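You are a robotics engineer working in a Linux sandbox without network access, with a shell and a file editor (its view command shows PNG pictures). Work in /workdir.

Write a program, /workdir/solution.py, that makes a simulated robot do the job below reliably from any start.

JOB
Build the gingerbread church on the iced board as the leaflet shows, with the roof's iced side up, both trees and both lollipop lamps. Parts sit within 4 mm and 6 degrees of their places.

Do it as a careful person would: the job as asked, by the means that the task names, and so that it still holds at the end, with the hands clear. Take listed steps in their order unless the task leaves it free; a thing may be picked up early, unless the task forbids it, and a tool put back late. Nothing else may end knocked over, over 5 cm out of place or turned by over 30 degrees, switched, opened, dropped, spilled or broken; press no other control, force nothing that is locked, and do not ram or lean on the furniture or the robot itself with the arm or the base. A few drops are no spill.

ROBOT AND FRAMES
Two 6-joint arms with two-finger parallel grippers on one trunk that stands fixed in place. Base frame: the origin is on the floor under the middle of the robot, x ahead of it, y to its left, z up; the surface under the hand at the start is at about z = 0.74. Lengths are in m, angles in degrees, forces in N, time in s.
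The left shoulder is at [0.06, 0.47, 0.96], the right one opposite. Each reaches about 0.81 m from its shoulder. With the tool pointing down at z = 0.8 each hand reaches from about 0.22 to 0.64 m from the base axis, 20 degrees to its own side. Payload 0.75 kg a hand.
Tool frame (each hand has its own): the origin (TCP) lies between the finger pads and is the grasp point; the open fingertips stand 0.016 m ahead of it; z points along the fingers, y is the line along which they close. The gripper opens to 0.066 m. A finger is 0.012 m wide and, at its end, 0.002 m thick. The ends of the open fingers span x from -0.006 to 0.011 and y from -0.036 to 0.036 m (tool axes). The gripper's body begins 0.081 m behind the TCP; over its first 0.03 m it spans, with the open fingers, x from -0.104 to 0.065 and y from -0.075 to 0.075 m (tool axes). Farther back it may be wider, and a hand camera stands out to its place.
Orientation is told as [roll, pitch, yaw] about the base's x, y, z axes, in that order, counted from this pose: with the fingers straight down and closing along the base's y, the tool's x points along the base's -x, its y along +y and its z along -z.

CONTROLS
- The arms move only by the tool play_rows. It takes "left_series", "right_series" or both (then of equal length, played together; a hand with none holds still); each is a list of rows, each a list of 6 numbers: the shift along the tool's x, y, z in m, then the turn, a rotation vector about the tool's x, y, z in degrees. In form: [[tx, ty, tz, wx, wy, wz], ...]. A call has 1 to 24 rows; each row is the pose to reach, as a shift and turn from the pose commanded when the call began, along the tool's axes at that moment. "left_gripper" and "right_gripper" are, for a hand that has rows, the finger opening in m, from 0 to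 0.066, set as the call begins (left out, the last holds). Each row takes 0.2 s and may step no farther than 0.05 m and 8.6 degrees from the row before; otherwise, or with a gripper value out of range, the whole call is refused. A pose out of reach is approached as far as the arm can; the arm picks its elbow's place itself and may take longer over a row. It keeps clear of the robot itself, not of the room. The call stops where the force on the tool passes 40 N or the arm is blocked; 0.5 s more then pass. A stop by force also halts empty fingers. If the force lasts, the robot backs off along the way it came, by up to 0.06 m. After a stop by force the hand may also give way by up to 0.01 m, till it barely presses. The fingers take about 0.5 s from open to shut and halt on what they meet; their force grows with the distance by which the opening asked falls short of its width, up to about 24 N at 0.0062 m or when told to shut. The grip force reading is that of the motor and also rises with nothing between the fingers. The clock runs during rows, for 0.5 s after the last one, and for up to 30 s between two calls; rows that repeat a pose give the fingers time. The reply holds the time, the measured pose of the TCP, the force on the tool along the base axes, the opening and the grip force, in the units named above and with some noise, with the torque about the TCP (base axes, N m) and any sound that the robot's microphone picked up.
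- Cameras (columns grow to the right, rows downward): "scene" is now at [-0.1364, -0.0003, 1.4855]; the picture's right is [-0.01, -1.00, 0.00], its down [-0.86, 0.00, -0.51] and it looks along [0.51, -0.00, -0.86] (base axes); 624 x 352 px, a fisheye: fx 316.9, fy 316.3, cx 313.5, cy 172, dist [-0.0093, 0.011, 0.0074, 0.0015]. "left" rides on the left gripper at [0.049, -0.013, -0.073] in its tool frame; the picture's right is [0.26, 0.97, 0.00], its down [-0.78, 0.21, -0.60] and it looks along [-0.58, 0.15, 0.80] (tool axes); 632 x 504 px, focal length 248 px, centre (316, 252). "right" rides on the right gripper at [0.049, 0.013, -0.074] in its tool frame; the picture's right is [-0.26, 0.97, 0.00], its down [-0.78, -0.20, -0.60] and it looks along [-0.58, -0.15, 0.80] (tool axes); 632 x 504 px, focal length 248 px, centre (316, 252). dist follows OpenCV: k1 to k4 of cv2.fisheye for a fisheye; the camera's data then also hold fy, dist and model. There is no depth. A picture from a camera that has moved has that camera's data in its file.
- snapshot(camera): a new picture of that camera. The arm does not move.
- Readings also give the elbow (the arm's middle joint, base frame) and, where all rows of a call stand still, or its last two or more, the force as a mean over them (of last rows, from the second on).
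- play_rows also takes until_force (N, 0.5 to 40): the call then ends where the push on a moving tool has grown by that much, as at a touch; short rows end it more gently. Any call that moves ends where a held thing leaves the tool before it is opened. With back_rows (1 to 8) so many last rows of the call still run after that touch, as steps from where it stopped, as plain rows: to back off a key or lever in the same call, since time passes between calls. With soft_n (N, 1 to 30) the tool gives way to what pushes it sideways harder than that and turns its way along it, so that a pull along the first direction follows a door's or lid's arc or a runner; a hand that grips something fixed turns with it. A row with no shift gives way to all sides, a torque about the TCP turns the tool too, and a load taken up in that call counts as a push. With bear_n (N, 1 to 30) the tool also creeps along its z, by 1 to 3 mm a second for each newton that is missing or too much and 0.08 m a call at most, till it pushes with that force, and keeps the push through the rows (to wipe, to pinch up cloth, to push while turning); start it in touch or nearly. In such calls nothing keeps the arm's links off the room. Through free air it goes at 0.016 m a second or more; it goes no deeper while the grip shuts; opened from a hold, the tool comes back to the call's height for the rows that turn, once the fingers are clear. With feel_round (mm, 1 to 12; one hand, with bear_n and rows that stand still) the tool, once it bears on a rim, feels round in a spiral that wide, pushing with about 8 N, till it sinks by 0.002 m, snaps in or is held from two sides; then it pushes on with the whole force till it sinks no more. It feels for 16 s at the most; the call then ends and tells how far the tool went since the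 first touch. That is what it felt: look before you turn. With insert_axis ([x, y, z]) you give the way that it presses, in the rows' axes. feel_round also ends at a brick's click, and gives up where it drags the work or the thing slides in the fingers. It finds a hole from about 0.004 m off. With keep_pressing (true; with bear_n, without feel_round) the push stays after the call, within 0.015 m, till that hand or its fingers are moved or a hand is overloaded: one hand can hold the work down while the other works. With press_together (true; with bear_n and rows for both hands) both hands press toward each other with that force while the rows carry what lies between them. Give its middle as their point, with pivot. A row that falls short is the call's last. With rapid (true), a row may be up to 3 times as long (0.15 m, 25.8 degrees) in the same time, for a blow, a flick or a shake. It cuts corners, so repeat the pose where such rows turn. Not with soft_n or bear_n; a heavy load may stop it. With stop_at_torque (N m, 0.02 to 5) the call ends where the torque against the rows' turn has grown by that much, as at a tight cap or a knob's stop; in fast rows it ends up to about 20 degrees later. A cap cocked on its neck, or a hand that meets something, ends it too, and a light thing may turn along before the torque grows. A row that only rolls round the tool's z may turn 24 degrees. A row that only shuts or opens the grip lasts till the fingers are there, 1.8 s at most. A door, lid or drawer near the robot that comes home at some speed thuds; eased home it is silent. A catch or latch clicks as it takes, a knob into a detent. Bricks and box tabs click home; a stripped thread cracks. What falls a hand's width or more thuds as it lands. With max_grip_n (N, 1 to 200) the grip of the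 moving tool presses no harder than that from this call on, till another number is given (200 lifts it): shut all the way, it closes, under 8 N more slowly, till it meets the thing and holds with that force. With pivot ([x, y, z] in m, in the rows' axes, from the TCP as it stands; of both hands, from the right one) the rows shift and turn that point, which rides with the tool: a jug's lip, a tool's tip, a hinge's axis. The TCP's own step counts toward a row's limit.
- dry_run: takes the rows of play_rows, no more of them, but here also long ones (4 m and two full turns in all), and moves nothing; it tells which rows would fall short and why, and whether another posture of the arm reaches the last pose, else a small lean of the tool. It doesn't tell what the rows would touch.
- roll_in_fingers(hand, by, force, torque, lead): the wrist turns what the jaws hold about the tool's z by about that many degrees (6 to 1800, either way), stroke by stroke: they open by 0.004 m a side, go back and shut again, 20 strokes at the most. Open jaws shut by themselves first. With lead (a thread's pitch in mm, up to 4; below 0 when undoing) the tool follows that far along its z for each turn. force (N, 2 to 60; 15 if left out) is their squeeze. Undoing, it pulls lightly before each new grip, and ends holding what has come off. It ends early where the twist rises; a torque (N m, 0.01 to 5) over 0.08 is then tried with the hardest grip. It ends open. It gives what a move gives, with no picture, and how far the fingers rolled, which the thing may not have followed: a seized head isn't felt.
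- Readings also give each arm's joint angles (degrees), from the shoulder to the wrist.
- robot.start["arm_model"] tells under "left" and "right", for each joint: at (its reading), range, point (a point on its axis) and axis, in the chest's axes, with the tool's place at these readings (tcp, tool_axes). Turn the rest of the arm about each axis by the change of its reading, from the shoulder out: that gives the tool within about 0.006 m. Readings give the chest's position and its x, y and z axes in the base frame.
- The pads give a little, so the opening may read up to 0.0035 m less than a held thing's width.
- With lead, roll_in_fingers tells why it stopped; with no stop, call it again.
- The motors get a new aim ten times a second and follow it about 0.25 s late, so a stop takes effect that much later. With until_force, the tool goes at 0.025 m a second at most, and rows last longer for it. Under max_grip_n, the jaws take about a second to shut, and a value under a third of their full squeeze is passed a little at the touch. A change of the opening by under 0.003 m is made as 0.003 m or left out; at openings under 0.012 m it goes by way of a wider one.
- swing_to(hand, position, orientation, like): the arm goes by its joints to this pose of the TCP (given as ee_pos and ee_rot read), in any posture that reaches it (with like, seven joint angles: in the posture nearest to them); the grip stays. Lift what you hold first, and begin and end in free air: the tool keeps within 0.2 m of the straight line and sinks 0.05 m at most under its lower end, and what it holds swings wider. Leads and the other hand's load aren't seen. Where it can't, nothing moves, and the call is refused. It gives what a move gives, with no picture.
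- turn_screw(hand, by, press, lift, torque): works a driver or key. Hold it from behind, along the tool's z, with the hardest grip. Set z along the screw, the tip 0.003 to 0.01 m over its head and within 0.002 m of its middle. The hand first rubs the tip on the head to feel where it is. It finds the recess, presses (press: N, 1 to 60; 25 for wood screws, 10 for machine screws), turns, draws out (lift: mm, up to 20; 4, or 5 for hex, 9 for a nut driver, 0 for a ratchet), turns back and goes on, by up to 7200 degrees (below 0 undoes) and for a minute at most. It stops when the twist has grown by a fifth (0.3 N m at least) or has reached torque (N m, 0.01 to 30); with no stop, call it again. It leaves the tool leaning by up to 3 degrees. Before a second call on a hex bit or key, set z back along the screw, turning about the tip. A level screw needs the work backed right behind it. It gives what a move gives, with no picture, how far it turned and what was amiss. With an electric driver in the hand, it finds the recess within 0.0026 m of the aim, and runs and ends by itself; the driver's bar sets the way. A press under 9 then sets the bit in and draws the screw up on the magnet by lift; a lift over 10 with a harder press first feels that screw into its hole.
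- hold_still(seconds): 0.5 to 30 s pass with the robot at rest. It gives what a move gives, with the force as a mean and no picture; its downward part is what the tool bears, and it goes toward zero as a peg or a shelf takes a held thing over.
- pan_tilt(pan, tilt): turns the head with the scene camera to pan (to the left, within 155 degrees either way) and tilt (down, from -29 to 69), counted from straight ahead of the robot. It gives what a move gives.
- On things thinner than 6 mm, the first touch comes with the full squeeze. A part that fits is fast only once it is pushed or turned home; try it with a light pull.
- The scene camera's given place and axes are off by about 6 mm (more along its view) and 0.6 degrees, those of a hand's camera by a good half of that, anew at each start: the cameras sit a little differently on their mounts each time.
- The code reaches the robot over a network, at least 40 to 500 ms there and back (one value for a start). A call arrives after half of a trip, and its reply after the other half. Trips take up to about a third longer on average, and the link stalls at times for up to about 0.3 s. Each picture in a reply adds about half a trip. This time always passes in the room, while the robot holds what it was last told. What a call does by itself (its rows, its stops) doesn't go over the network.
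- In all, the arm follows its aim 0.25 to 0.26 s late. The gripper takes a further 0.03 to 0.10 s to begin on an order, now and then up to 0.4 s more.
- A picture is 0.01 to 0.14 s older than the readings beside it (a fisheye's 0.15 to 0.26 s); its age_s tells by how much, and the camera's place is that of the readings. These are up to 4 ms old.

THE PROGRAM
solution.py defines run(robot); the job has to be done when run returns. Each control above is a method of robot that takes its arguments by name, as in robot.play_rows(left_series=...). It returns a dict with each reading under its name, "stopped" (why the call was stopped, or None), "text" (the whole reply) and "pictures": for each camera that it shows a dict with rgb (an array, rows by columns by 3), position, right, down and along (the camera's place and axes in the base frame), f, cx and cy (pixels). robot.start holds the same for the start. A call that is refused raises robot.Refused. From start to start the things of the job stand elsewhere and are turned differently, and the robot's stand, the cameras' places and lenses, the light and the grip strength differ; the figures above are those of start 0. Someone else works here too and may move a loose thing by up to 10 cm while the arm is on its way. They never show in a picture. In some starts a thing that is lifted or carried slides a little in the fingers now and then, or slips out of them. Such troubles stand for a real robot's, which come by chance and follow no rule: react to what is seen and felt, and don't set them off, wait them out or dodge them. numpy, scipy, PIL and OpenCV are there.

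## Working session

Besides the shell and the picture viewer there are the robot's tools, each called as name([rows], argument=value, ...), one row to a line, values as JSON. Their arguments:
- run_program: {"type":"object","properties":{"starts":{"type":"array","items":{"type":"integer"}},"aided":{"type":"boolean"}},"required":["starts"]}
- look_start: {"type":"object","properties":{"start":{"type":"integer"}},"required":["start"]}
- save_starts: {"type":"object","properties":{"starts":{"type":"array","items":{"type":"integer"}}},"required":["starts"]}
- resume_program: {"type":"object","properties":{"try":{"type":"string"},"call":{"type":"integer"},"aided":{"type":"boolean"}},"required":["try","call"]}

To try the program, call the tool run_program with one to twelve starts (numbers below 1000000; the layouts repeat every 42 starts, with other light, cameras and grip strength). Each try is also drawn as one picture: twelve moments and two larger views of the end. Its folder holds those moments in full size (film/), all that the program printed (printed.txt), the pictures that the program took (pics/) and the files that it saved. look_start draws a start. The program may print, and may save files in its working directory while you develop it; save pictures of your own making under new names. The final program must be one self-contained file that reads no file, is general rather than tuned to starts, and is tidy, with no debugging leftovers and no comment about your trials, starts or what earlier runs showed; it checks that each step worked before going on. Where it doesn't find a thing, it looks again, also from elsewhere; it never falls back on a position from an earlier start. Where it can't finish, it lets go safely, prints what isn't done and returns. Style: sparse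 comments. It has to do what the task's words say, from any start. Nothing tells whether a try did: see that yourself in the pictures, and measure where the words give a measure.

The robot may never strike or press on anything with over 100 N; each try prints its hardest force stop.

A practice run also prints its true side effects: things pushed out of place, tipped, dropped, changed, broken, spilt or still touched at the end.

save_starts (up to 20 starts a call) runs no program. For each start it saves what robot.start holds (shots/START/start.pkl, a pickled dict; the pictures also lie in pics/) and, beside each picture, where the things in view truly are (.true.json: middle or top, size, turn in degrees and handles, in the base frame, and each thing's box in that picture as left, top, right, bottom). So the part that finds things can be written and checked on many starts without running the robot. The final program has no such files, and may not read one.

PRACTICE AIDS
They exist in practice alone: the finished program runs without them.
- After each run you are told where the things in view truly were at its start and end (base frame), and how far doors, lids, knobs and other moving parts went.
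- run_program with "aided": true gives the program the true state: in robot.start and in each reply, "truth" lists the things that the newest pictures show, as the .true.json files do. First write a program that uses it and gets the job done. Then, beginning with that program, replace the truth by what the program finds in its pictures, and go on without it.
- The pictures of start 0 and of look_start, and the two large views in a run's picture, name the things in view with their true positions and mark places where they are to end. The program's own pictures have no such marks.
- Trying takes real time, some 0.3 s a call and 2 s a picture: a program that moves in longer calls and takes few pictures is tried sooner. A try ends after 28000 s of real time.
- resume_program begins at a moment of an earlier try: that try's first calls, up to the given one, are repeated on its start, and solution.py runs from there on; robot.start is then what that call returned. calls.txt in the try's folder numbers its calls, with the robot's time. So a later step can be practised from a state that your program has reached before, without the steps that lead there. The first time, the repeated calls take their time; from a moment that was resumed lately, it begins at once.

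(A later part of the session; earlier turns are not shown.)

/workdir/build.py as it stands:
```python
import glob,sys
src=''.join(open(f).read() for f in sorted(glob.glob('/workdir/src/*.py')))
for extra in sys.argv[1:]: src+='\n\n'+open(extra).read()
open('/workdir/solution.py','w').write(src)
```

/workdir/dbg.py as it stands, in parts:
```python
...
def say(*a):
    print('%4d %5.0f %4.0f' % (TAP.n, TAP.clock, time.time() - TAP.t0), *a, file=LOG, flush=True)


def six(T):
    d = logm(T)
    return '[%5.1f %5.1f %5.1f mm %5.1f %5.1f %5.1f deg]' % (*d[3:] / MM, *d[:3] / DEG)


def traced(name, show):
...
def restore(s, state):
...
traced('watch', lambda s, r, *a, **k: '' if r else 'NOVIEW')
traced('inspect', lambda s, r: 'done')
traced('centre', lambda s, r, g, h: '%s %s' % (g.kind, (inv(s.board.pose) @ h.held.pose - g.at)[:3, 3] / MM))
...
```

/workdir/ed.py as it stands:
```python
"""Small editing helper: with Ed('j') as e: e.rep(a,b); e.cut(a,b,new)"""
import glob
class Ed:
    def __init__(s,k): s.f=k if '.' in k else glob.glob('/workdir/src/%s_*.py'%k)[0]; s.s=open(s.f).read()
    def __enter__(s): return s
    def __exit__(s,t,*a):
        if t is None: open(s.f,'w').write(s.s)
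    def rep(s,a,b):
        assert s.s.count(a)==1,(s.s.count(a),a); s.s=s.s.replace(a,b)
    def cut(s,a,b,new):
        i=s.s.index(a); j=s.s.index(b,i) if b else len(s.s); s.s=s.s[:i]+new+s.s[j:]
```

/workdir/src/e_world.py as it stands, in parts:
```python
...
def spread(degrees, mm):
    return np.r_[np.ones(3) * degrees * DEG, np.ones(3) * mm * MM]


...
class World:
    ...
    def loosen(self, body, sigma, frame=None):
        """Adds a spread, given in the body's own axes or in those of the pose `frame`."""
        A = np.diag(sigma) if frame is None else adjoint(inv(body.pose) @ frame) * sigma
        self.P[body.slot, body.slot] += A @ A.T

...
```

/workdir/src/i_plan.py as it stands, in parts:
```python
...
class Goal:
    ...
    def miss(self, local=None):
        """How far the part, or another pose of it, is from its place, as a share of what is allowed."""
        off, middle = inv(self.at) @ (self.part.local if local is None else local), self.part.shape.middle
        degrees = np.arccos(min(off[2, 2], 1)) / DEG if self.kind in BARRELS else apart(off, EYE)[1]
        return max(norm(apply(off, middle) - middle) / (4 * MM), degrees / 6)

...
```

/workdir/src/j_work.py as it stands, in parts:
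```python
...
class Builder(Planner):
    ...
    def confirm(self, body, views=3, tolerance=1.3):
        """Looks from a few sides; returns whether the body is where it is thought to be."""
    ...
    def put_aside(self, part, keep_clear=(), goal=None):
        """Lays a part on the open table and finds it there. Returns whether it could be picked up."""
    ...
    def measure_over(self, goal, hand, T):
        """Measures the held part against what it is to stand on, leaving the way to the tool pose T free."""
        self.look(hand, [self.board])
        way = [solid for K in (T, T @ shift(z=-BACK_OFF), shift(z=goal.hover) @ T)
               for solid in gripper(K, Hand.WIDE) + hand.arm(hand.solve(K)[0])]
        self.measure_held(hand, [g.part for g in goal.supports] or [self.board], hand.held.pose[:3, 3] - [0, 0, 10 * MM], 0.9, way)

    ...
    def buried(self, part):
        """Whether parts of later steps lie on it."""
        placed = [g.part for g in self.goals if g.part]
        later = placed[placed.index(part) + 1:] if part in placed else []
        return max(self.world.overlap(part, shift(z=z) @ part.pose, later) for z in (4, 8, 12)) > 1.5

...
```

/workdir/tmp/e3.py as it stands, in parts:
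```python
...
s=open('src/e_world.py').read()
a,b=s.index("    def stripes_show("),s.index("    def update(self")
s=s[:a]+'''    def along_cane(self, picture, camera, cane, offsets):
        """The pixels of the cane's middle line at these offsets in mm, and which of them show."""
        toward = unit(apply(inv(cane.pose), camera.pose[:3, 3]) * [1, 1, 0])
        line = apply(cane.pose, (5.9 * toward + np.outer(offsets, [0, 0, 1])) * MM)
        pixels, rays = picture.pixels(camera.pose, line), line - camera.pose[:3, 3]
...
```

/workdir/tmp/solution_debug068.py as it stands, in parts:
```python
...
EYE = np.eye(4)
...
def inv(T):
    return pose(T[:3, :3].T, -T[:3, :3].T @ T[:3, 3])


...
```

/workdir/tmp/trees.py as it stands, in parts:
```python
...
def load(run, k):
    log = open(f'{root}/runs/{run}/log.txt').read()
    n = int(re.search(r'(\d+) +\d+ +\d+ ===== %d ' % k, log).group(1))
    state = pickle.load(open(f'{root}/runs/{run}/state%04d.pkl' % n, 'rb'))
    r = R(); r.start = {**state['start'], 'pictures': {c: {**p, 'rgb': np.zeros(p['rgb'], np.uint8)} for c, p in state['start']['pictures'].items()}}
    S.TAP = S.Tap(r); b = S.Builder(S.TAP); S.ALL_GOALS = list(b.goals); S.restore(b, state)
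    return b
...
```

```bash
cd /workdir && ls runs/078_start272/film runs/078_start272/pics | head -24; cat runs/078_start272/pics/$(ls runs/078_start272/pics | grep scene | grep json | head -1) | head -c 700; echo; cat te.py | head -40; grep -n "def check_cane" -A48 src/*.py | cut -d- -f3- | cut -c1-170
```

```text
runs/078_start272/film:
00_0s.png
01_41s.png
02_96s.png
03_160s.png
04_251s.png
05_391s.png
06_538s.png
07_706s.png
08_876s.png
09_1090s.png
10_1346s.png
11_1639s.png

runs/078_start272/pics:
000_left.json
000_left.png
000_right.json
000_right.png
000_scene.json
000_scene.png
004_scene.json
004_scene.png
006_scene.json
{"position": [-0.1228, 0.0004, 1.5029], "right": [0.0053, -1.0, 0.0], "down": [-0.724, -0.0039, -0.6898], "along": [0.6898, 0.0037, -0.724], "f": 316.9, "cx": 313.5, "cy": 172.0, "fy": 316.3, "dist": [-0.0093, 0.011, 0.0074, 0.0015], "model": "fisheye", "age_s": 0.232}
"""True end offsets in the board frame, fitted from the truth lines of the logs."""
import re,glob,numpy as np,ast,sys
np.set_printoptions(suppress=True,precision=1,linewidth=220)
NOM={'gable':[(-8.9,31.3),(101.1,31.3)],'nave wall':[(46.1,71.3),(46.1,-8.7)],'tower wall':[(-53.9,31.3),(-93.9,31.3),(-73.9,51.3),(-73.9,11.3)],
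     'tree half':[(21.1,-66.7),(99.1,-66.7)],'board':[(1.1,1.3)],'cap':[(-73.9,31.3)],'stick':[(46.1,31.3)],'lollipop':[(-108.9,-66.7),(-50.9,-66.7)],'panel':[(46.1,60.9),(46.1,1.7)],
     'cone':[(-73.9,31.3)],'spire':[(-73.9,31.3)],'cross':[(-73.9,31.3)]}
for f in sorted(sum((glob.glob('runs/%s_start*/log.txt'%r) for r in sys.argv[1:]),[])):
    t=open(f).read()
    items={}
    for m in re.findall(r'truth \w+ (\[.*\])',t):
        for d in ast.literal_eval(m): items[(d['name'],tuple(d['centre']))]=d
    est={int(k):np.array([float(x) for x in a.split()]) for k,a,b in re.findall(r'final (\d+) .*?\[(.*?) mm (.*?) deg\]',t)}
    b=[d for d in items.values() if 'board' in d['name']]
    if not b or any(k not in est for k in range(14)): continue
    b=b[0]; c=np.array(b['centre'][:2])*1000; a=np.radians(b['yaw'])
    for it in range(3):
        R=np.array([[np.cos(a),-np.sin(a)],[np.sin(a),np.cos(a)]]); rows=[]
        for d in items.values():
            key=next((k for k in NOM if d['name'].endswith(k)),None)
            if not key: print('?',d['name']); continue
            p=(np.array(d['centre'][:2])*1000-c)@R; n=min(NOM[key],key=lambda n:np.hypot(*(p-n)))
            rows.append((key,np.array(n),p-n,d))
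        use=[(n,e,w) for k,n,e,d in rows for w in [{'board':2,'gable':1,'tree half':.7}.get(k,0)] if w and np.hypot(*e)<5]
        A=np.array([np.array(r)*w for n,e,w in use for r in ([1,0,-n[1]],[0,1,n[0]])]+[[0,0,100]]); y=np.array([x*w for n,e,w in use for x in e]+[100*(np.radians(b['yaw'])-a)])
        s=np.linalg.lstsq(A,y,rcond=None)[0]; c=c+R@s[:2]; a+=s[2]
    tw=[e for k,n,e,d in rows if k=='tower wall' and n[0]==-73.9]
    worst=max(rows,key=lambda r:np.hypot(*r[2]))
    print(f[5:-8],'upper walls true',np.mean(tw,0) if tw else '-','est',(est[6]+est[7])[:2]/2,'| cap true',[e for k,n,e,d in rows if k=='cap'],'est',est[10][:2],'spire',est[12][:2],'cross',est[13][:2],
          '| worst',worst[0],worst[2],'| lamps',[d['tilt'] for k,n,e,d in rows if k=='lollipop'],[ (k,e,d['tilt']) for k,n,e,d in rows if k in('cone','spire','cross')])
    print('      stick',[e for k,n,e,d in rows if k=='stick'],'est u %.1f v %.1f'%(est[11][2],est[11][1]),'| panels',[e for k,n,e,d in sorted(rows,key=lambda r:-r[1][1]) if k=='panel'],'est u %.1f %.1f'%(-est[8][0],est[9][0]))
src/e_world.py:197:    def check_cane(self, picture, camera, cane):
        """The bare ridge has the cane's outline, so only its stripes, seen from above, tell that it lies there."""
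        pixels, shown = self.along_cane(picture, camera, cane, np.arange(-58, 59)[None])
        red, green, _ = picture.colours(pixels)[shown].T + 6
        if shown.sum() < 25 or unit(cane.middle - camera.pose[:3, 3])[2] > -0.8:
            cane.fit, cane.seen = 0.0, 0
        elif np.mean((red < 1.4 * green) & (green > 40)) < 0.38:
            cane.fit = 0.0
        elif cane.fit > self.GOOD and abs(apply(inv(cane.pose), camera.pose[:3, 3])[2]) < 85 * MM:
            self.find_ends(picture, camera, cane)

    def find_ends(self, picture, camera, cane):
        """Places the cane along its axis, if its colours run as long as it is."""
        outward = np.arange(45, 85, 0.5)
        pixels, shown = self.along_cane(picture, camera, cane, np.array([outward, -outward]))
        red = picture.colours(pixels)[..., 0] + 1
        bright = np.minimum(red / np.median(red[:, :20], axis=1, keepdims=True), 1)
        ends = outward[np.cumsum(picture.hue_at(pixels, np.full(len(outward), RED), 0.7) * bright ** 2 - 0.5, axis=1).argmax(1)]
        if shown[np.abs(outward - ends[:, None]) < 4].all() and abs(ends.sum() - 130) < 2.2:
            cane.local, k = cane.local @ shift(z=(ends[0] - ends[1]) / 2), cane.slot.stop - 1
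            self.P[k], self.P[:, k] = 0, 0
            self.P[k, k] = (0.5 * MM) ** 2

    def update(self, picture, camera, bodies, spans=(7, 3), guess=None):
        """Fits the bodies' edges; `guess` is a first step for the whole state. Returns the outlines used."""
        before = [b.local for b in self.bodies]
        step, P, found = np.zeros(len(self.P)) if guess is None else guess, self.P, {}
        for span in spans:
            self.restore(before, step)
            found = self.outlines(picture, camera, bodies, span)
            if not found:
                break
            G = np.concatenate([self.jacobian(b) - self.jacobian(camera) for b in found])
            prior, start = G @ self.P @ G.T, (G @ step).reshape(-1, 6)
            blocks = [slice(6 * k, 6 * k + 6) for k in range(len(found))]
            widths = []
            for (b, o), k in zip(found.items(), blocks):
                prior[k, k] += sight_error(b, camera.pose)
                widths.append(np.clip(1.5 * np.sqrt(dot(o.jacobian @ prior[k, k], o.jacobian)), 0.9, span / 2))
            twist = start
            for relax in (1, 1, 0.7, 0.5, 0.35, 0.2, 0) if span > 3 else (1, 0.5, 0, 0):
                H, g = np.zeros_like(prior), np.zeros(len(prior))
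                for (b, o), k, width, t, t0 in zip(found.items(), blocks, widths, twist, start):
                    sigma = 0.9 + relax * (width - 0.9)
                    target, o.weight = o.match(o.jacobian @ (t - t0), sigma)
                    weighted = o.jacobian.T * (o.weight * o.trust / sigma ** 2)
                    H[k, k], g[k] = weighted @ o.jacobian, weighted @ (target + o.jacobian @ t0)
                gain = np.linalg.solve(np.eye(len(g)) + H @ prior, np.c_[g, H])
                twist = (prior @ gain[:, 0]).reshape(-1, 6)
```

```bash
cd /workdir && cat mk.py; cat > tmp/roof.py <<'EOF'
import sys, glob; sys.path.insert(0,'tmp')
from trees import *
from numpy.linalg import inv
run='078_start265'
b=load(run,0)
for f in sorted(glob.glob(f'{root}/runs/{run}/state*.pkl'))[9:]:
    st=pickle.load(open(f,'rb')); S.restore(b,st)
    print(f[-8:-4],[ (S.six(inv(g.at)@g.part.local)[:20], b.buried(g.part), np.sqrt(np.diag(b.world.P)[g.part.slot][3])*1000) for g in b.goals[8:10] if g.part])
# table edge
import cv2, json
for run in ('078_start272','078_start275','078_start264'):
    b=load(run,14); a=b.leaflet_anchor
    js=sorted(glob.glob(f'{root}/runs/{run}/pics/*_scene.json'))[1]; d=json.load(open(js)); im=cv2.imread(js[:-4]+'png')
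    R=np.array([d['right'],d['down'],d['along']]); K=np.array([[d['f'],0,d['cx']],[0,d['fy'],d['cy']],[0,0,1]])
    xs=np.arange(-0.36,-0.24,0.005); out=[]
    for x in xs:
        P=np.array([[a[0,3]+x,y,S.TABLE] for y in np.arange(-0.3,0.3,0.02)]); p=cv2.fisheye.projectPoints(((P-d['position'])@R.T)[None],np.zeros(3),np.zeros(3),K,np.array(d['dist']))[0][0].round().astype(int)
        out.append(int(np.median(im[p[:,1].clip(0,351),p[:,0],2])))
    print(run,a[:2,3],list(zip((xs*1000).round().astype(int).tolist(),out)))
EOF
timeout 100 python3 tmp/roof.py
```

```text
"""mk.py [stop=N] [state=runs/X/stateNNNN.pkl] [skip=1,2] [extra=file]: builds solution.py with the debug layer."""
import glob,sys,base64,zlib
o=dict(a.split('=') for a in sys.argv[1:]);t=''
if 'stop' in o: t+='STOP_AFTER = %s\n'%o['stop']
if 'skip' in o: t+='SKIP = (%s,)\n'%o['skip']
if 'state' in o: t+='STATE = %r\n'%base64.b64encode(zlib.compress(open(o['state'],'rb').read())).decode()
src=''.join(open(f).read() for f in sorted(glob.glob('/workdir/src/*.py')))+'\n\n'+open('/workdir/dbg.py').read().replace('#OPTIONS\n',t)
if 'extra' in o: src+='\n\n'+open(o['extra']).read()
open('/workdir/solution.py','w').write(src);compile(src,'solution.py','exec')
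0497 [('[ -1.9   0.7   1.1 m', False, np.float64(0.28980329614180994))]
0531 [('[ -2.1   0.8   1.3 m', np.False_, np.float64(0.17079427579471682)), ('[ -1.2  -0.8   0.4 m', False, np.float64(0.19429289157721738))]
0567 [('[ -2.3   0.8   1.4 m', np.False_, np.float64(0.15418092755111204)), ('[ -1.0  -0.8   0.4 m', np.False_, np.float64(0.13039258910207777))]
0694 [('[ -2.8   1.2   0.8 m', np.True_, np.float64(0.0822778693618638)), ('[  0.3  -0.1   0.2 m', np.True_, np.float64(0.06680170351650146))]
0739 [('[ -2.9   1.1   1.0 m', np.True_, np.float64(0.07848815859060304)), ('[  0.4  -0.2   0.2 m', np.True_, np.float64(0.0653353235340769))]
0781 [('[ -3.0   1.1   1.1 m', np.True_, np.float64(0.07685123607818459)), ('[  0.6  -0.3   0.3 m', np.True_, np.float64(0.06172787328198575))]
0820 [('[ -3.1   1.0   1.1 m', np.True_, np.float64(0.07513762441086635)), ('[  0.8  -0.4   0.3 m', np.True_, np.float64(0.058339455309958224))]
0861 [('[ -3.2   1.0   1.1 m', np.True_, np.float64(0.07421723598005882)), ('[  1.0  -0.5   0.3 m', np.True_, np.float64(0.05418589193338582))]
0911 [('[ -3.3   1.0   1.1 m', np.True_, np.float64(0.0730949804458481)), ('[  1.1  -0.5   0.3 m', np.True_, np.float64(0.05091851507522478))]
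0955 [('[ -3.4   1.0   1.1 m', np.True_, np.float64(0.0719438541898335)), ('[  1.3  -0.5   0.3 m', np.True_, np.float64(0.048027450732453084))]
1028 [('[ -3.4   1.1   1.1 m', np.True_, np.float64(0.06802817290787044)), ('[  1.5  -0.4   0.3 m', np.True_, np.float64(0.04447960523299197))]
078_start272 [0.52 0.34] [(-360, 88), (-355, 86), (-350, 86), (-345, 85), (-340, 84), (-335, 83), (-330, 83), (-325, 83), (-320, 83), (-315, 81), (-310, 81), (-305, 81), (-300, 79), (-295, 89), (-290, 196), (-285, 212), (-280, 209), (-275, 208), (-270, 208), (-265, 211), (-260, 211), (-255, 209), (-250, 204), (-245, 214)]
078_start275 [0.56 0.42] [(-360, 66), (-355, 65), (-350, 65), (-345, 66), (-340, 48), (-335, 22), (-330, 22), (-325, 20), (-320, 26), (-315, 43), (-310, 53), (-305, 56), (-300, 63), (-295, 151), (-290, 173), (-285, 174), (-280, 171), (-275, 169), (-270, 166), (-265, 167), (-260, 164), (-255, 162), (-250, 162), (-245, 164)]
078_start264 [0.47 0.32] [(-360, 81), (-355, 80), (-350, 78), (-345, 78), (-340, 77), (-335, 77), (-330, 75), (-325, 76), (-320, 75), (-315, 75), (-310, 75), (-305, 73), (-300, 74), (-295, 75), (-290, 73), (-285, 73), (-280, 72), (-275, 73), (-270, 74), (-265, 72), (-260, 73), (-255, 71), (-250, 72), (-245, 106)]
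```

```bash
cd /workdir && mkdir -p bak/src_078 && cp src/*.py bak/src_078/ && grep -n "def loosen" -A10 src/e_world.py && grep -n "^def spread" -A6 src/*.py && cat > tmp/e5.py <<'EOF'
from ed import Ed
with Ed('i') as e:
    e.rep('''    may be set off the middle of its supports, and `askew` is the share of the allowed error that is put up with."""

    def __init__(self, kind, at, gates, supports=(), releases=((EYE, 0),), slack=0, askew=0.9):
        self.kind, self.at, self.gates, self.supports, self.releases = kind, at, gates, supports, releases
''', '''    may be set off the middle of its supports, `askew` is the share of the allowed error that is put up with, and the parts
    `beside` it may be dragged along while it is put in."""

    def __init__(self, kind, at, gates, supports=(), releases=((EYE, 0),), slack=0, askew=0.9, beside=()):
        self.kind, self.at, self.gates, self.supports, self.releases, self.beside = kind, at, gates, supports, releases, beside
''')
    e.rep("for rise in (0, 2, 4)], (5, 0.2), 0.72)", "for rise in (0, 2, 4)], (5, 0.2), 0.72, roof)")
with Ed('j') as e:
    e.rep("self.leaflet_anchor[0, 3] - 0.28)", "self.leaflet_anchor[0, 3] - 0.295)")
    e.rep('''                self.world.loosen(support.part, spread(0.4, 0.3))
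            self.measure_over(''', '''                self.world.loosen(support.part, spread(0.4, 0.3))
            for other in goal.beside:
                if other.part:
                    self.world.loosen(other.part, spread(0, (0.5, 0, 0)))
            self.measure_over(''')
    e.rep('''        fits = []
        for looker in (self.other(hand), hand):''', '''        for other in goal.beside:
            if other.part:
                world.loosen(other.part, spread(0, (0.8, 0, 0)))
        fits = []
        for looker in (self.other(hand), hand):''')
    e.rep('''    def inspect(self):''', '''    def uncover(self, goal, cover):
        """Has a close look at a part that was dragged along, and if it is too far off, takes away what lies on it."""
        goal.nudges -= 1
        self.world.loosen(goal.part, spread(0, (1, 0, 0)))
        if self.confirm(goal.part, tolerance=0.6) and goal.miss() > DRAGGED:
            self.put_aside(cover.part, goal=cover)

    def inspect(self):''')
    e.rep("DOUBTFUL = 2\n", "DOUBTFUL, DRAGGED = 2, 0.88\n")
    e.rep('''                empty = [g for g in self.goals if not g.part]
                if askew or empty:
''', '''                dragged = [(g, cover) for cover in self.goals for g in cover.beside
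                           if cover.part and g.part and g.nudges > 1 and g.miss() > DRAGGED and not busy]
                empty = [g for g in self.goals if not g.part]
                if dragged:
                    inspected, goal = False, dragged[0][0]
                    self.uncover(*dragged[0])
                elif askew or empty:
''')
EOF
PYTHONPATH=.:$PYTHONPATH python3 tmp/e5.py && cat > tmp/x_roof.py <<'EOF'
traced('uncover', lambda s, r, g, c: '%s %s' % (g.kind, g.part and six(inv(g.at) @ g.part.local)))
_restore = restore


def restore(s, state):
    _restore(s, state)
    for g in s.goals[8:10]:
        s.world.loosen(g.part, spread(0, (1.5, 0, 0)))
    s.confirm(s.goals[11].part)
    for g in s.goals[8:10]:
        say('roof', six(inv(g.at) @ g.part.local), g.miss())
EOF
sed -i "s/^traced('inspect'/traced('uncover', lambda s, r, g, c: '%s %s' % (g.kind, g.part and six(inv(g.at) @ g.part.local)))\ntraced('inspect'/" dbg.py && sed -i 1d tmp/x_roof.py && python3 mk.py stop=12 state=runs/078_start265/state0694.pkl extra=tmp/x_roof.py
```

```text
82:    def loosen(self, body, sigma, frame=None):
83-        """Adds a spread, given in the body's own axes or in those of the pose `frame`."""
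84-        A = np.diag(sigma) if frame is None else adjoint(inv(body.pose) @ frame) * sigma
85-        self.P[body.slot, body.slot] += A @ A.T
86-
87-    def save(self):
88-        return self.P.copy(), [(b.parent, b.local, b.known) for b in self.bodies]
89-
90-    def load(self, saved):
91-        self.P = saved[0].copy()
92-        for b, state in zip(self.bodies, saved[1]):
src/e_world.py:5:def spread(degrees, mm):
src/e_world.py-6-    return np.r_[np.ones(3) * degrees * DEG, np.ones(3) * mm * MM]
src/e_world.py-7-
src/e_world.py-8-
src/e_world.py-9-def level(degrees, mm, tilt=0.05, height=0.1):
src/e_world.py-10-    """The spread of a thing that rests on a level top."""
src/e_world.py-11-    return spread((tilt, tilt, degrees), (mm, mm, height))
```

resume_program(try="078_start265", call=694)

```text
start 265: the program ran to its end; ended at 2850 s after 347 calls; force stops 0; side effects: none; picture: runs/079_start265/film.png
truly, at the start (base frame, m): iced cake board middle [0.462, 0.029, 0.751], turned -91.0 degrees; gingerbread gable middle [0.56, 0.43, 0.804], turned 0.0 degrees; nave wall middle [0.56, 0.296, 0.781], turned 0.0 degrees; roof panel middle [0.39, 0.43, 0.785], turned 0.0 degrees; tower wall middle [0.591, -0.174, 0.81], turned 4.0 degrees; tower wall middle [0.599, -0.308, 0.81], turned 4.0 degrees; cookie tree half middle [0.476, -0.182, 0.779], turned 4.0 degrees; cookie tree half middle [0.485, -0.316, 0.785], turned 4.0 degrees; lollipop middle [0.338, 0.212, 0.757], turned -77.0 degrees; gingerbread gable middle [0.56, 0.364, 0.804], turned 0.0 degrees; nave wall middle [0.56, 0.23, 0.781], turned 0.0 degrees; roof panel middle [0.39, 0.364, 0.785], turned 0.0 degrees; tower wall middle [0.595, -0.24, 0.81], turned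 4.0 degrees; tower wall middle [0.604, -0.374, 0.81], turned 4.0 degrees; cookie tree half middle [0.48, -0.248, 0.779], turned 4.0 degrees; cookie tree half middle [0.489, -0.381, 0.785], turned 4.0 degrees
truly, at the end (base frame, m): iced cake board middle [0.388, 0.051, 0.751], turned -85.0 degrees; gingerbread gable middle [0.425, -0.043, 0.806], turned -176.0 degrees; nave wall middle [0.382, 0.006, 0.783], turned -86.0 degrees; roof panel middle [0.391, 0.008, 0.837], turned -85.0 degrees; tower wall middle [0.414, 0.107, 0.812], turned -175.0 degrees; tower wall middle [0.432, 0.129, 0.812], turned 95.0 degrees; cookie tree half middle [0.476, -0.182, 0.779], turned 4.0 degrees; cookie tree half middle [0.485, -0.316, 0.785], turned 4.0 degrees; lollipop middle [0.338, 0.214, 0.757], turned -78.0 degrees; gingerbread gable middle [0.417, 0.066, 0.806], turned -176.0 degrees; nave wall middle [0.461, 0.012, 0.783], turned -86.0 degrees; roof panel middle [0.45, 0.017, 0.836], turned 95.0 degrees; tower wall middle [0.412, 0.147, 0.812], turned -175.0 degrees; tower wall middle [0.393, 0.125, 0.812], turned 94.0 degrees; cookie tree half middle [0.48, -0.248, 0.779], turned 4.0 degrees; cookie tree half middle [0.489, -0.382, 0.785], turned 4.0 degrees
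calls 1041 real 1325 s cpu 865
```

```bash
cd /workdir; grep -v " look \| line \| grip \|uncertainty" runs/079_start265/log.txt | cut -c1-190 | head -150
```

```text
 696  1774    3 confirm candy cane True true-est - 
 696  1774    3 roof [ -3.3   1.2   0.9 mm  -0.1   0.1   0.1 deg] 0.8825313208148107
 696  1774    3 roof [  2.5  -0.1   0.2 mm  -0.1  -0.1  -0.1 deg] 0.5964725636756129
 700  1787    8 confirm roof panel True true-est - 
 702  1793   12 confirm candy cane True true-est - 
 708  1813   22 take candy cane [  0.9   0.0   1.0 mm  -0.0   0.3   0.0 deg] (6.3s)
 712  1857  332 lose candy cane 
 718  1869  344 hunt candy cane [517. 540. 750.] 0.66 [-1.    0.03 -0.  ] - (7.4s)
 723  1888  350 confirm candy cane True true-est - (6.6s)
 723  1888  350 search candy cane (16.4s)
 723  1888  350 put_aside True (342.0s)
 723  1888  350 uncover roof panel [ -3.4   1.2   0.9 mm  -0.0   0.1   0.1 deg] (345.4s)
 726  1898  356 confirm roof panel True true-est - (4.4s)
 734  1931  377 take roof panel [ -0.3  -0.0  -0.3 mm  -0.0   0.0  -0.0 deg] (17.8s)
 741  1951  395 measure_held roof panel in hand [-74.5  -0.3  33.8 mm -166.0   0.3 -69.5 deg] true-est - (14.6s)
 745  1961  401 sink part [  0.6  -0.0   3.1 mm   0.1  -0.0  -0.0 deg] step 7.6 f [-2.8 -3.   3. ] 
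 746  1962  402 sink part [  0.6  -0.1   1.1 mm   0.0  -0.1  -0.1 deg] step 1.5 f [-3.6 -3.2  1.7] 
 747  1964  402 sink part [ -0.6   0.1   0.8 mm   0.2   0.1  -0.0 deg] step 2.0 f [-4.4 -3.7  4. ] 
 748  1965  403 sink part [ -1.7   0.3   0.7 mm   0.2   0.2   0.1 deg] step 1.3 f [-3.9 -3.5  4.7] 
 749  1966  404 sink part [ -2.1   0.3   0.5 mm   0.3   0.3   0.1 deg] step 1.2 f [-3.  -3.3  4.1] 
 749  1966  404 peck roof panel 7 CAUGHT (8.7s)
 756  1974  419 straighten roof panel [  2.5  -0.7  -1.8 mm   1.3  -0.3  -0.2 deg] (67.7s)
 761  2000  430 confirm roof panel True true-est - (6.1s)
 764  2012  438 confirm roof panel True true-est - (7.4s)
 772  2040  451 take roof panel [  0.7  -0.0   0.5 mm  -0.0  -0.2  -0.0 deg] (11.0s)
 776  2051  461 measure_held roof panel in hand [-73.1  -0.2  34.5 mm -165.9   0.4 -68.8 deg] true-est - (6.3s)
 780  2063  468 sink part [  0.5   0.4   2.0 mm  -0.1  -0.0   0.2 deg] step 7.3 f [-2.5 -1.4  1.7] 
 781  2064  469 sink part [  0.5   1.3   2.9 mm   0.1   0.1   0.1 deg] step 1.5 f [-3.1 -1.6  2.5] 
 782  2066  470 sink part [ -0.2   1.0   1.9 mm   0.2   0.2   0.2 deg] step 2.0 f [-4.2 -3.4  3.4] 
 783  2067  471 sink part [ -0.6   0.9   1.5 mm   0.4   0.3   0.3 deg] step 1.3 f [-4.8 -2.7  4.2] 
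 783  2067  471 peck roof panel 7 CAUGHT (9.6s)
 790  2075  484 straighten roof panel [  0.4   0.1   0.1 mm   0.0   0.3  -0.3 deg] (53.8s)
 796  2104  498 confirm roof panel True true-est - (10.2s)
 796  2104  498 checkpoint 796
 796  2104  498 ===== 11 candy cane
 798  2111  501 confirm candy cane True true-est - 
 798  2111  507 plan l [-11.  -0.  -6.] dir [0.97 0.01 0.26] release [ -4.0   0.0  -0.0 mm   0.0   0.0  -0.6 deg] cost 5.3 (6.4s)
 805  2135  515 take candy cane [  1.9  -0.0   1.2 mm   0.0   0.2   0.0 deg] (7.9s)
 806  2137  518 plan l [-11.  -0.  -4.] dir [0.97 0.01 0.26] release [ -4.0   0.0   0.0 mm   0.0   0.0  -0.0 deg] cost 1.9 
 814  2163  537 measure_held candy cane in hand [-10.6  -0.1  -0.5 mm 110.5   1.0 142.1 deg] true-est - (13.5s)
 817  2172  541 sink part [ -0.5  -0.4   0.6 mm  -0.1   1.0   0.2 deg] step 7.0 f [ 0.3 -0.7  2.7] 
 817  2172  541 peck candy cane 4 through (4.5s)
 827  2206  574 measure_held candy cane in hand [-10.9  -0.2  -4.9 mm -110.2  -0.1 -142.3 deg] true-est - (29.1s)
 833  2214  581 placed 11 candy cane [ -0.3  -0.6   4.9 mm   0.5  -0.6   0.0 deg] true-est -
 839  2236  590 confirm candy cane True true-est - (6.5s)
 843  2246  597 confirm candy cane True true-est - (6.7s)
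 849  2266  609 take candy cane [ -0.2   0.0   1.2 mm   0.0  -0.1  -0.0 deg] (6.6s)
 857  2285  624 measure_held candy cane in hand [ -9.0  -0.1  -6.2 mm 108.9   0.0 142.5 deg] true-est - (12.9s)
 861  2296  630 sink part [  0.3  -0.0   2.2 mm  -0.1  -0.1   0.2 deg] step 6.1 f [-2.   2.2  2.6] 
 862  2297  630 sink part [  0.5   0.2   2.1 mm   0.0  -0.2   0.2 deg] step 1.3 f [-1.4  1.6  4.1] 
 862  2297  630 peck candy cane 4 CAUGHT (6.5s)
 869  2314  647 measure_held candy cane in hand [ -9.0  -0.2  -4.9 mm 109.0  -0.8 142.5 deg] true-est - (13.9s)
 877  2336  662 measure_held candy cane in hand [ -9.0  -0.2  -6.8 mm 108.0  -0.7 143.3 deg] true-est - (11.5s)
 880  2343  666 sink part [  0.8   0.2   3.4 mm   0.0  -0.1  -0.0 deg] step 6.6 f [-0.9  0.8  3.7] 
 880  2343  666 peck candy cane 4 CAUGHT (4.1s)
 888  2364  689 measure_held candy cane in hand [ -9.2  -0.2  -4.8 mm 107.9  -0.6 143.4 deg] true-est - (19.8s)
 897  2386  706 measure_held candy cane in hand [ -9.2  -0.1  -2.4 mm 108.5  -0.3 142.7 deg] true-est - (14.7s)
 901  2397  712 sink part [  1.8   0.3   3.3 mm  -0.0  -0.2   0.1 deg] step 6.8 f [ 0.1 -0.5  3.3] 
 901  2397  712 peck candy cane 4 CAUGHT (5.8s)
 912  2429  745 measure_held candy cane in hand [ -8.2  -0.2  -1.7 mm 108.8   0.1 141.8 deg] true-est - (29.6s)
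 920  2451  764 measure_held candy cane in hand [ -8.9  -0.2  -5.8 mm 108.4   0.0 142.1 deg] true-est - (15.6s)
 924  2462  770 sink part [  0.5   0.3   3.5 mm   0.1  -0.3   0.1 deg] step 6.9 f [-2.1  2.2  3.5] 
 924  2462  770 peck candy cane 4 CAUGHT (6.2s)
 933  2494  805 measure_held candy cane in hand [ -8.6  -0.3  -6.4 mm 107.9  -1.4 142.8 deg] true-est - (30.8s)
 939  2502  812 straighten candy cane [ -0.4  -0.6   3.5 mm  -0.1   0.4   0.0 deg] (222.0s)
 945  2527  821 confirm candy cane True true-est - (6.4s)
 947  2532  825 confirm roof panel True true-est - 
 949  2537  829 confirm candy cane True true-est - 
 956  2565  844 take candy cane [  0.0  -0.0   0.6 mm  -0.0   0.1   0.0 deg] (9.5s)
 960  2610 1192 lose candy cane 
 966  2622 1200 hunt candy cane [436. 532. 750.] 0.61 [-0.97  0.24 -0.01] - 
 973  2645 1210 confirm candy cane True true-est - (10.2s)
 973  2645 1210 search candy cane (15.8s)
 973  2645 1210 put_aside True (384.9s)
 973  2645 1210 uncover roof panel [  6.8  -0.0   0.3 mm  -0.1   0.1  -0.1 deg] (388.5s)
 977  2663 1218 confirm roof panel True true-est - (6.7s)
 985  2692 1232 take roof panel [  0.9  -0.0   1.5 mm   0.0  -0.3  -0.0 deg] (9.7s)
 989  2702 1240 measure_held roof panel in hand [ 69.5   0.2  51.3 mm 166.2  -0.1 -69.0 deg] true-est - (5.3s)
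 993  2714 1248 sink part [ -0.6  -1.1   2.4 mm  -0.2  -0.2   0.0 deg] step 6.8 f [-1.8 -2.1  1.6] 
 994  2715 1248 sink part [ -1.2  -0.8   1.3 mm  -0.2  -0.1  -0.1 deg] step 1.5 f [-3.2 -2.7  2.5] 
 995  2716 1249 sink part [ -1.9  -0.4   0.4 mm  -0.3   0.1  -0.3 deg] step 2.0 f [-4.7 -3.7  4. ] 
 996  2718 1250 sink part [ -1.9  -0.5   0.0 mm  -0.4   0.1  -0.2 deg] step 1.3 f [-3.3 -3.8  4. ] 
 996  2718 1250 peck roof panel 7 through (10.0s)
1003  2727 1259 straighten roof panel [ -2.2  -0.9   0.6 mm   0.1  -0.0   0.2 deg] (47.7s)
1008  2749 1267 confirm roof panel True true-est - (4.4s)
1008  2749 1267 checkpoint 1008
1008  2749 1267 ===== 11 candy cane
1010  2755 1270 confirm candy cane True true-est - 
1010  2755 1277 plan l [-11.  -0.  -6.] dir [0.97 0.02 0.26] release [ -4.0   0.0  -0.0 mm  -0.0   0.0  -1.4 deg] cost 5.7 (6.7s)
1016  2778 1283 take candy cane [  0.1   0.0   0.5 mm  -0.0  -0.2  -0.0 deg] (6.2s)
1017  2780 1285 plan l [-11.  -0.  -6.] dir [0.97 0.02 0.26] release [ -4.0   0.0   0.0 mm   0.0   0.0  -0.0 deg] cost 2.0 
1026  2815 1307 measure_held candy cane in hand [-10.4  -0.4  -6.1 mm -108.7  -0.6 -142.2 deg] true-est - (16.0s)
1029  2821 1310 sink part [  4.0  -0.6  -0.0 mm   0.1   0.3  -0.2 deg] step 6.9 f [-1.9  1.5  1.3] 
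1029  2821 1310 peck candy cane 4 through 
1036  2829 1317 placed 11 candy cane [ -0.4  -1.0  -0.7 mm  -0.2   0.1   0.0 deg] true-est -
1041  2849 1325 confirm candy cane True true-est - 
1041  2849 1325 checkpoint 1041
1041  2849 1325 end [array([ 2.02, -0.35, -0.18, -4.22,  0.18,  1.37]), array([ 0.5 ,  0.09, -0.22, -0.61, -2.34,  0.02])]
```

```bash
cd /workdir && cp bak/src_078/*.py src/ && sed -i 's/self.leaflet_anchor\[0, 3\] - 0.28)/self.leaflet_anchor[0, 3] - 0.295)/' src/j_work.py && diff -r bak/src_078 src; python3 build.py; grep -c "pickle\|TAP\|open(" solution.py; python3 -c "import solution; print('ok')"; wc -l solution.py; for r in 076 078; do echo $r; stat -c '%y %n' runs/${r}_start*/solution.py | sort | head -1; stat -c '%y %n' runs/${r}_start*/printed.txt | sort | cut -c12-19 | tr '\n' ' '; echo; done
```

```text
diff -r bak/src_078/j_work.py src/j_work.py
124c124
<         way = min(T[0, 3] - 0.35, front - (self.leaflet_anchor[0, 3] - 0.28)) / MM
---
>         way = min(T[0, 3] - 0.35, front - (self.leaflet_anchor[0, 3] - 0.295)) / MM
0
ok
2319 solution.py
076
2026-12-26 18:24:27.400071181 +0000 runs/076_start257/solution.py
18:24:50 18:24:53 18:25:10 18:25:14 18:25:15 18:38:56 18:54:29 18:56:39 18:59:09 19:10:15 19:21:13 19:26:07 
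078
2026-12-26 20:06:08.130735317 +0000 runs/078_start266/solution.py
20:29:30 20:39:48 20:43:02 20:43:55 20:44:18 20:45:50 20:46:03 20:46:05 20:47:28 20:47:44 20:48:19 20:52:54 
```

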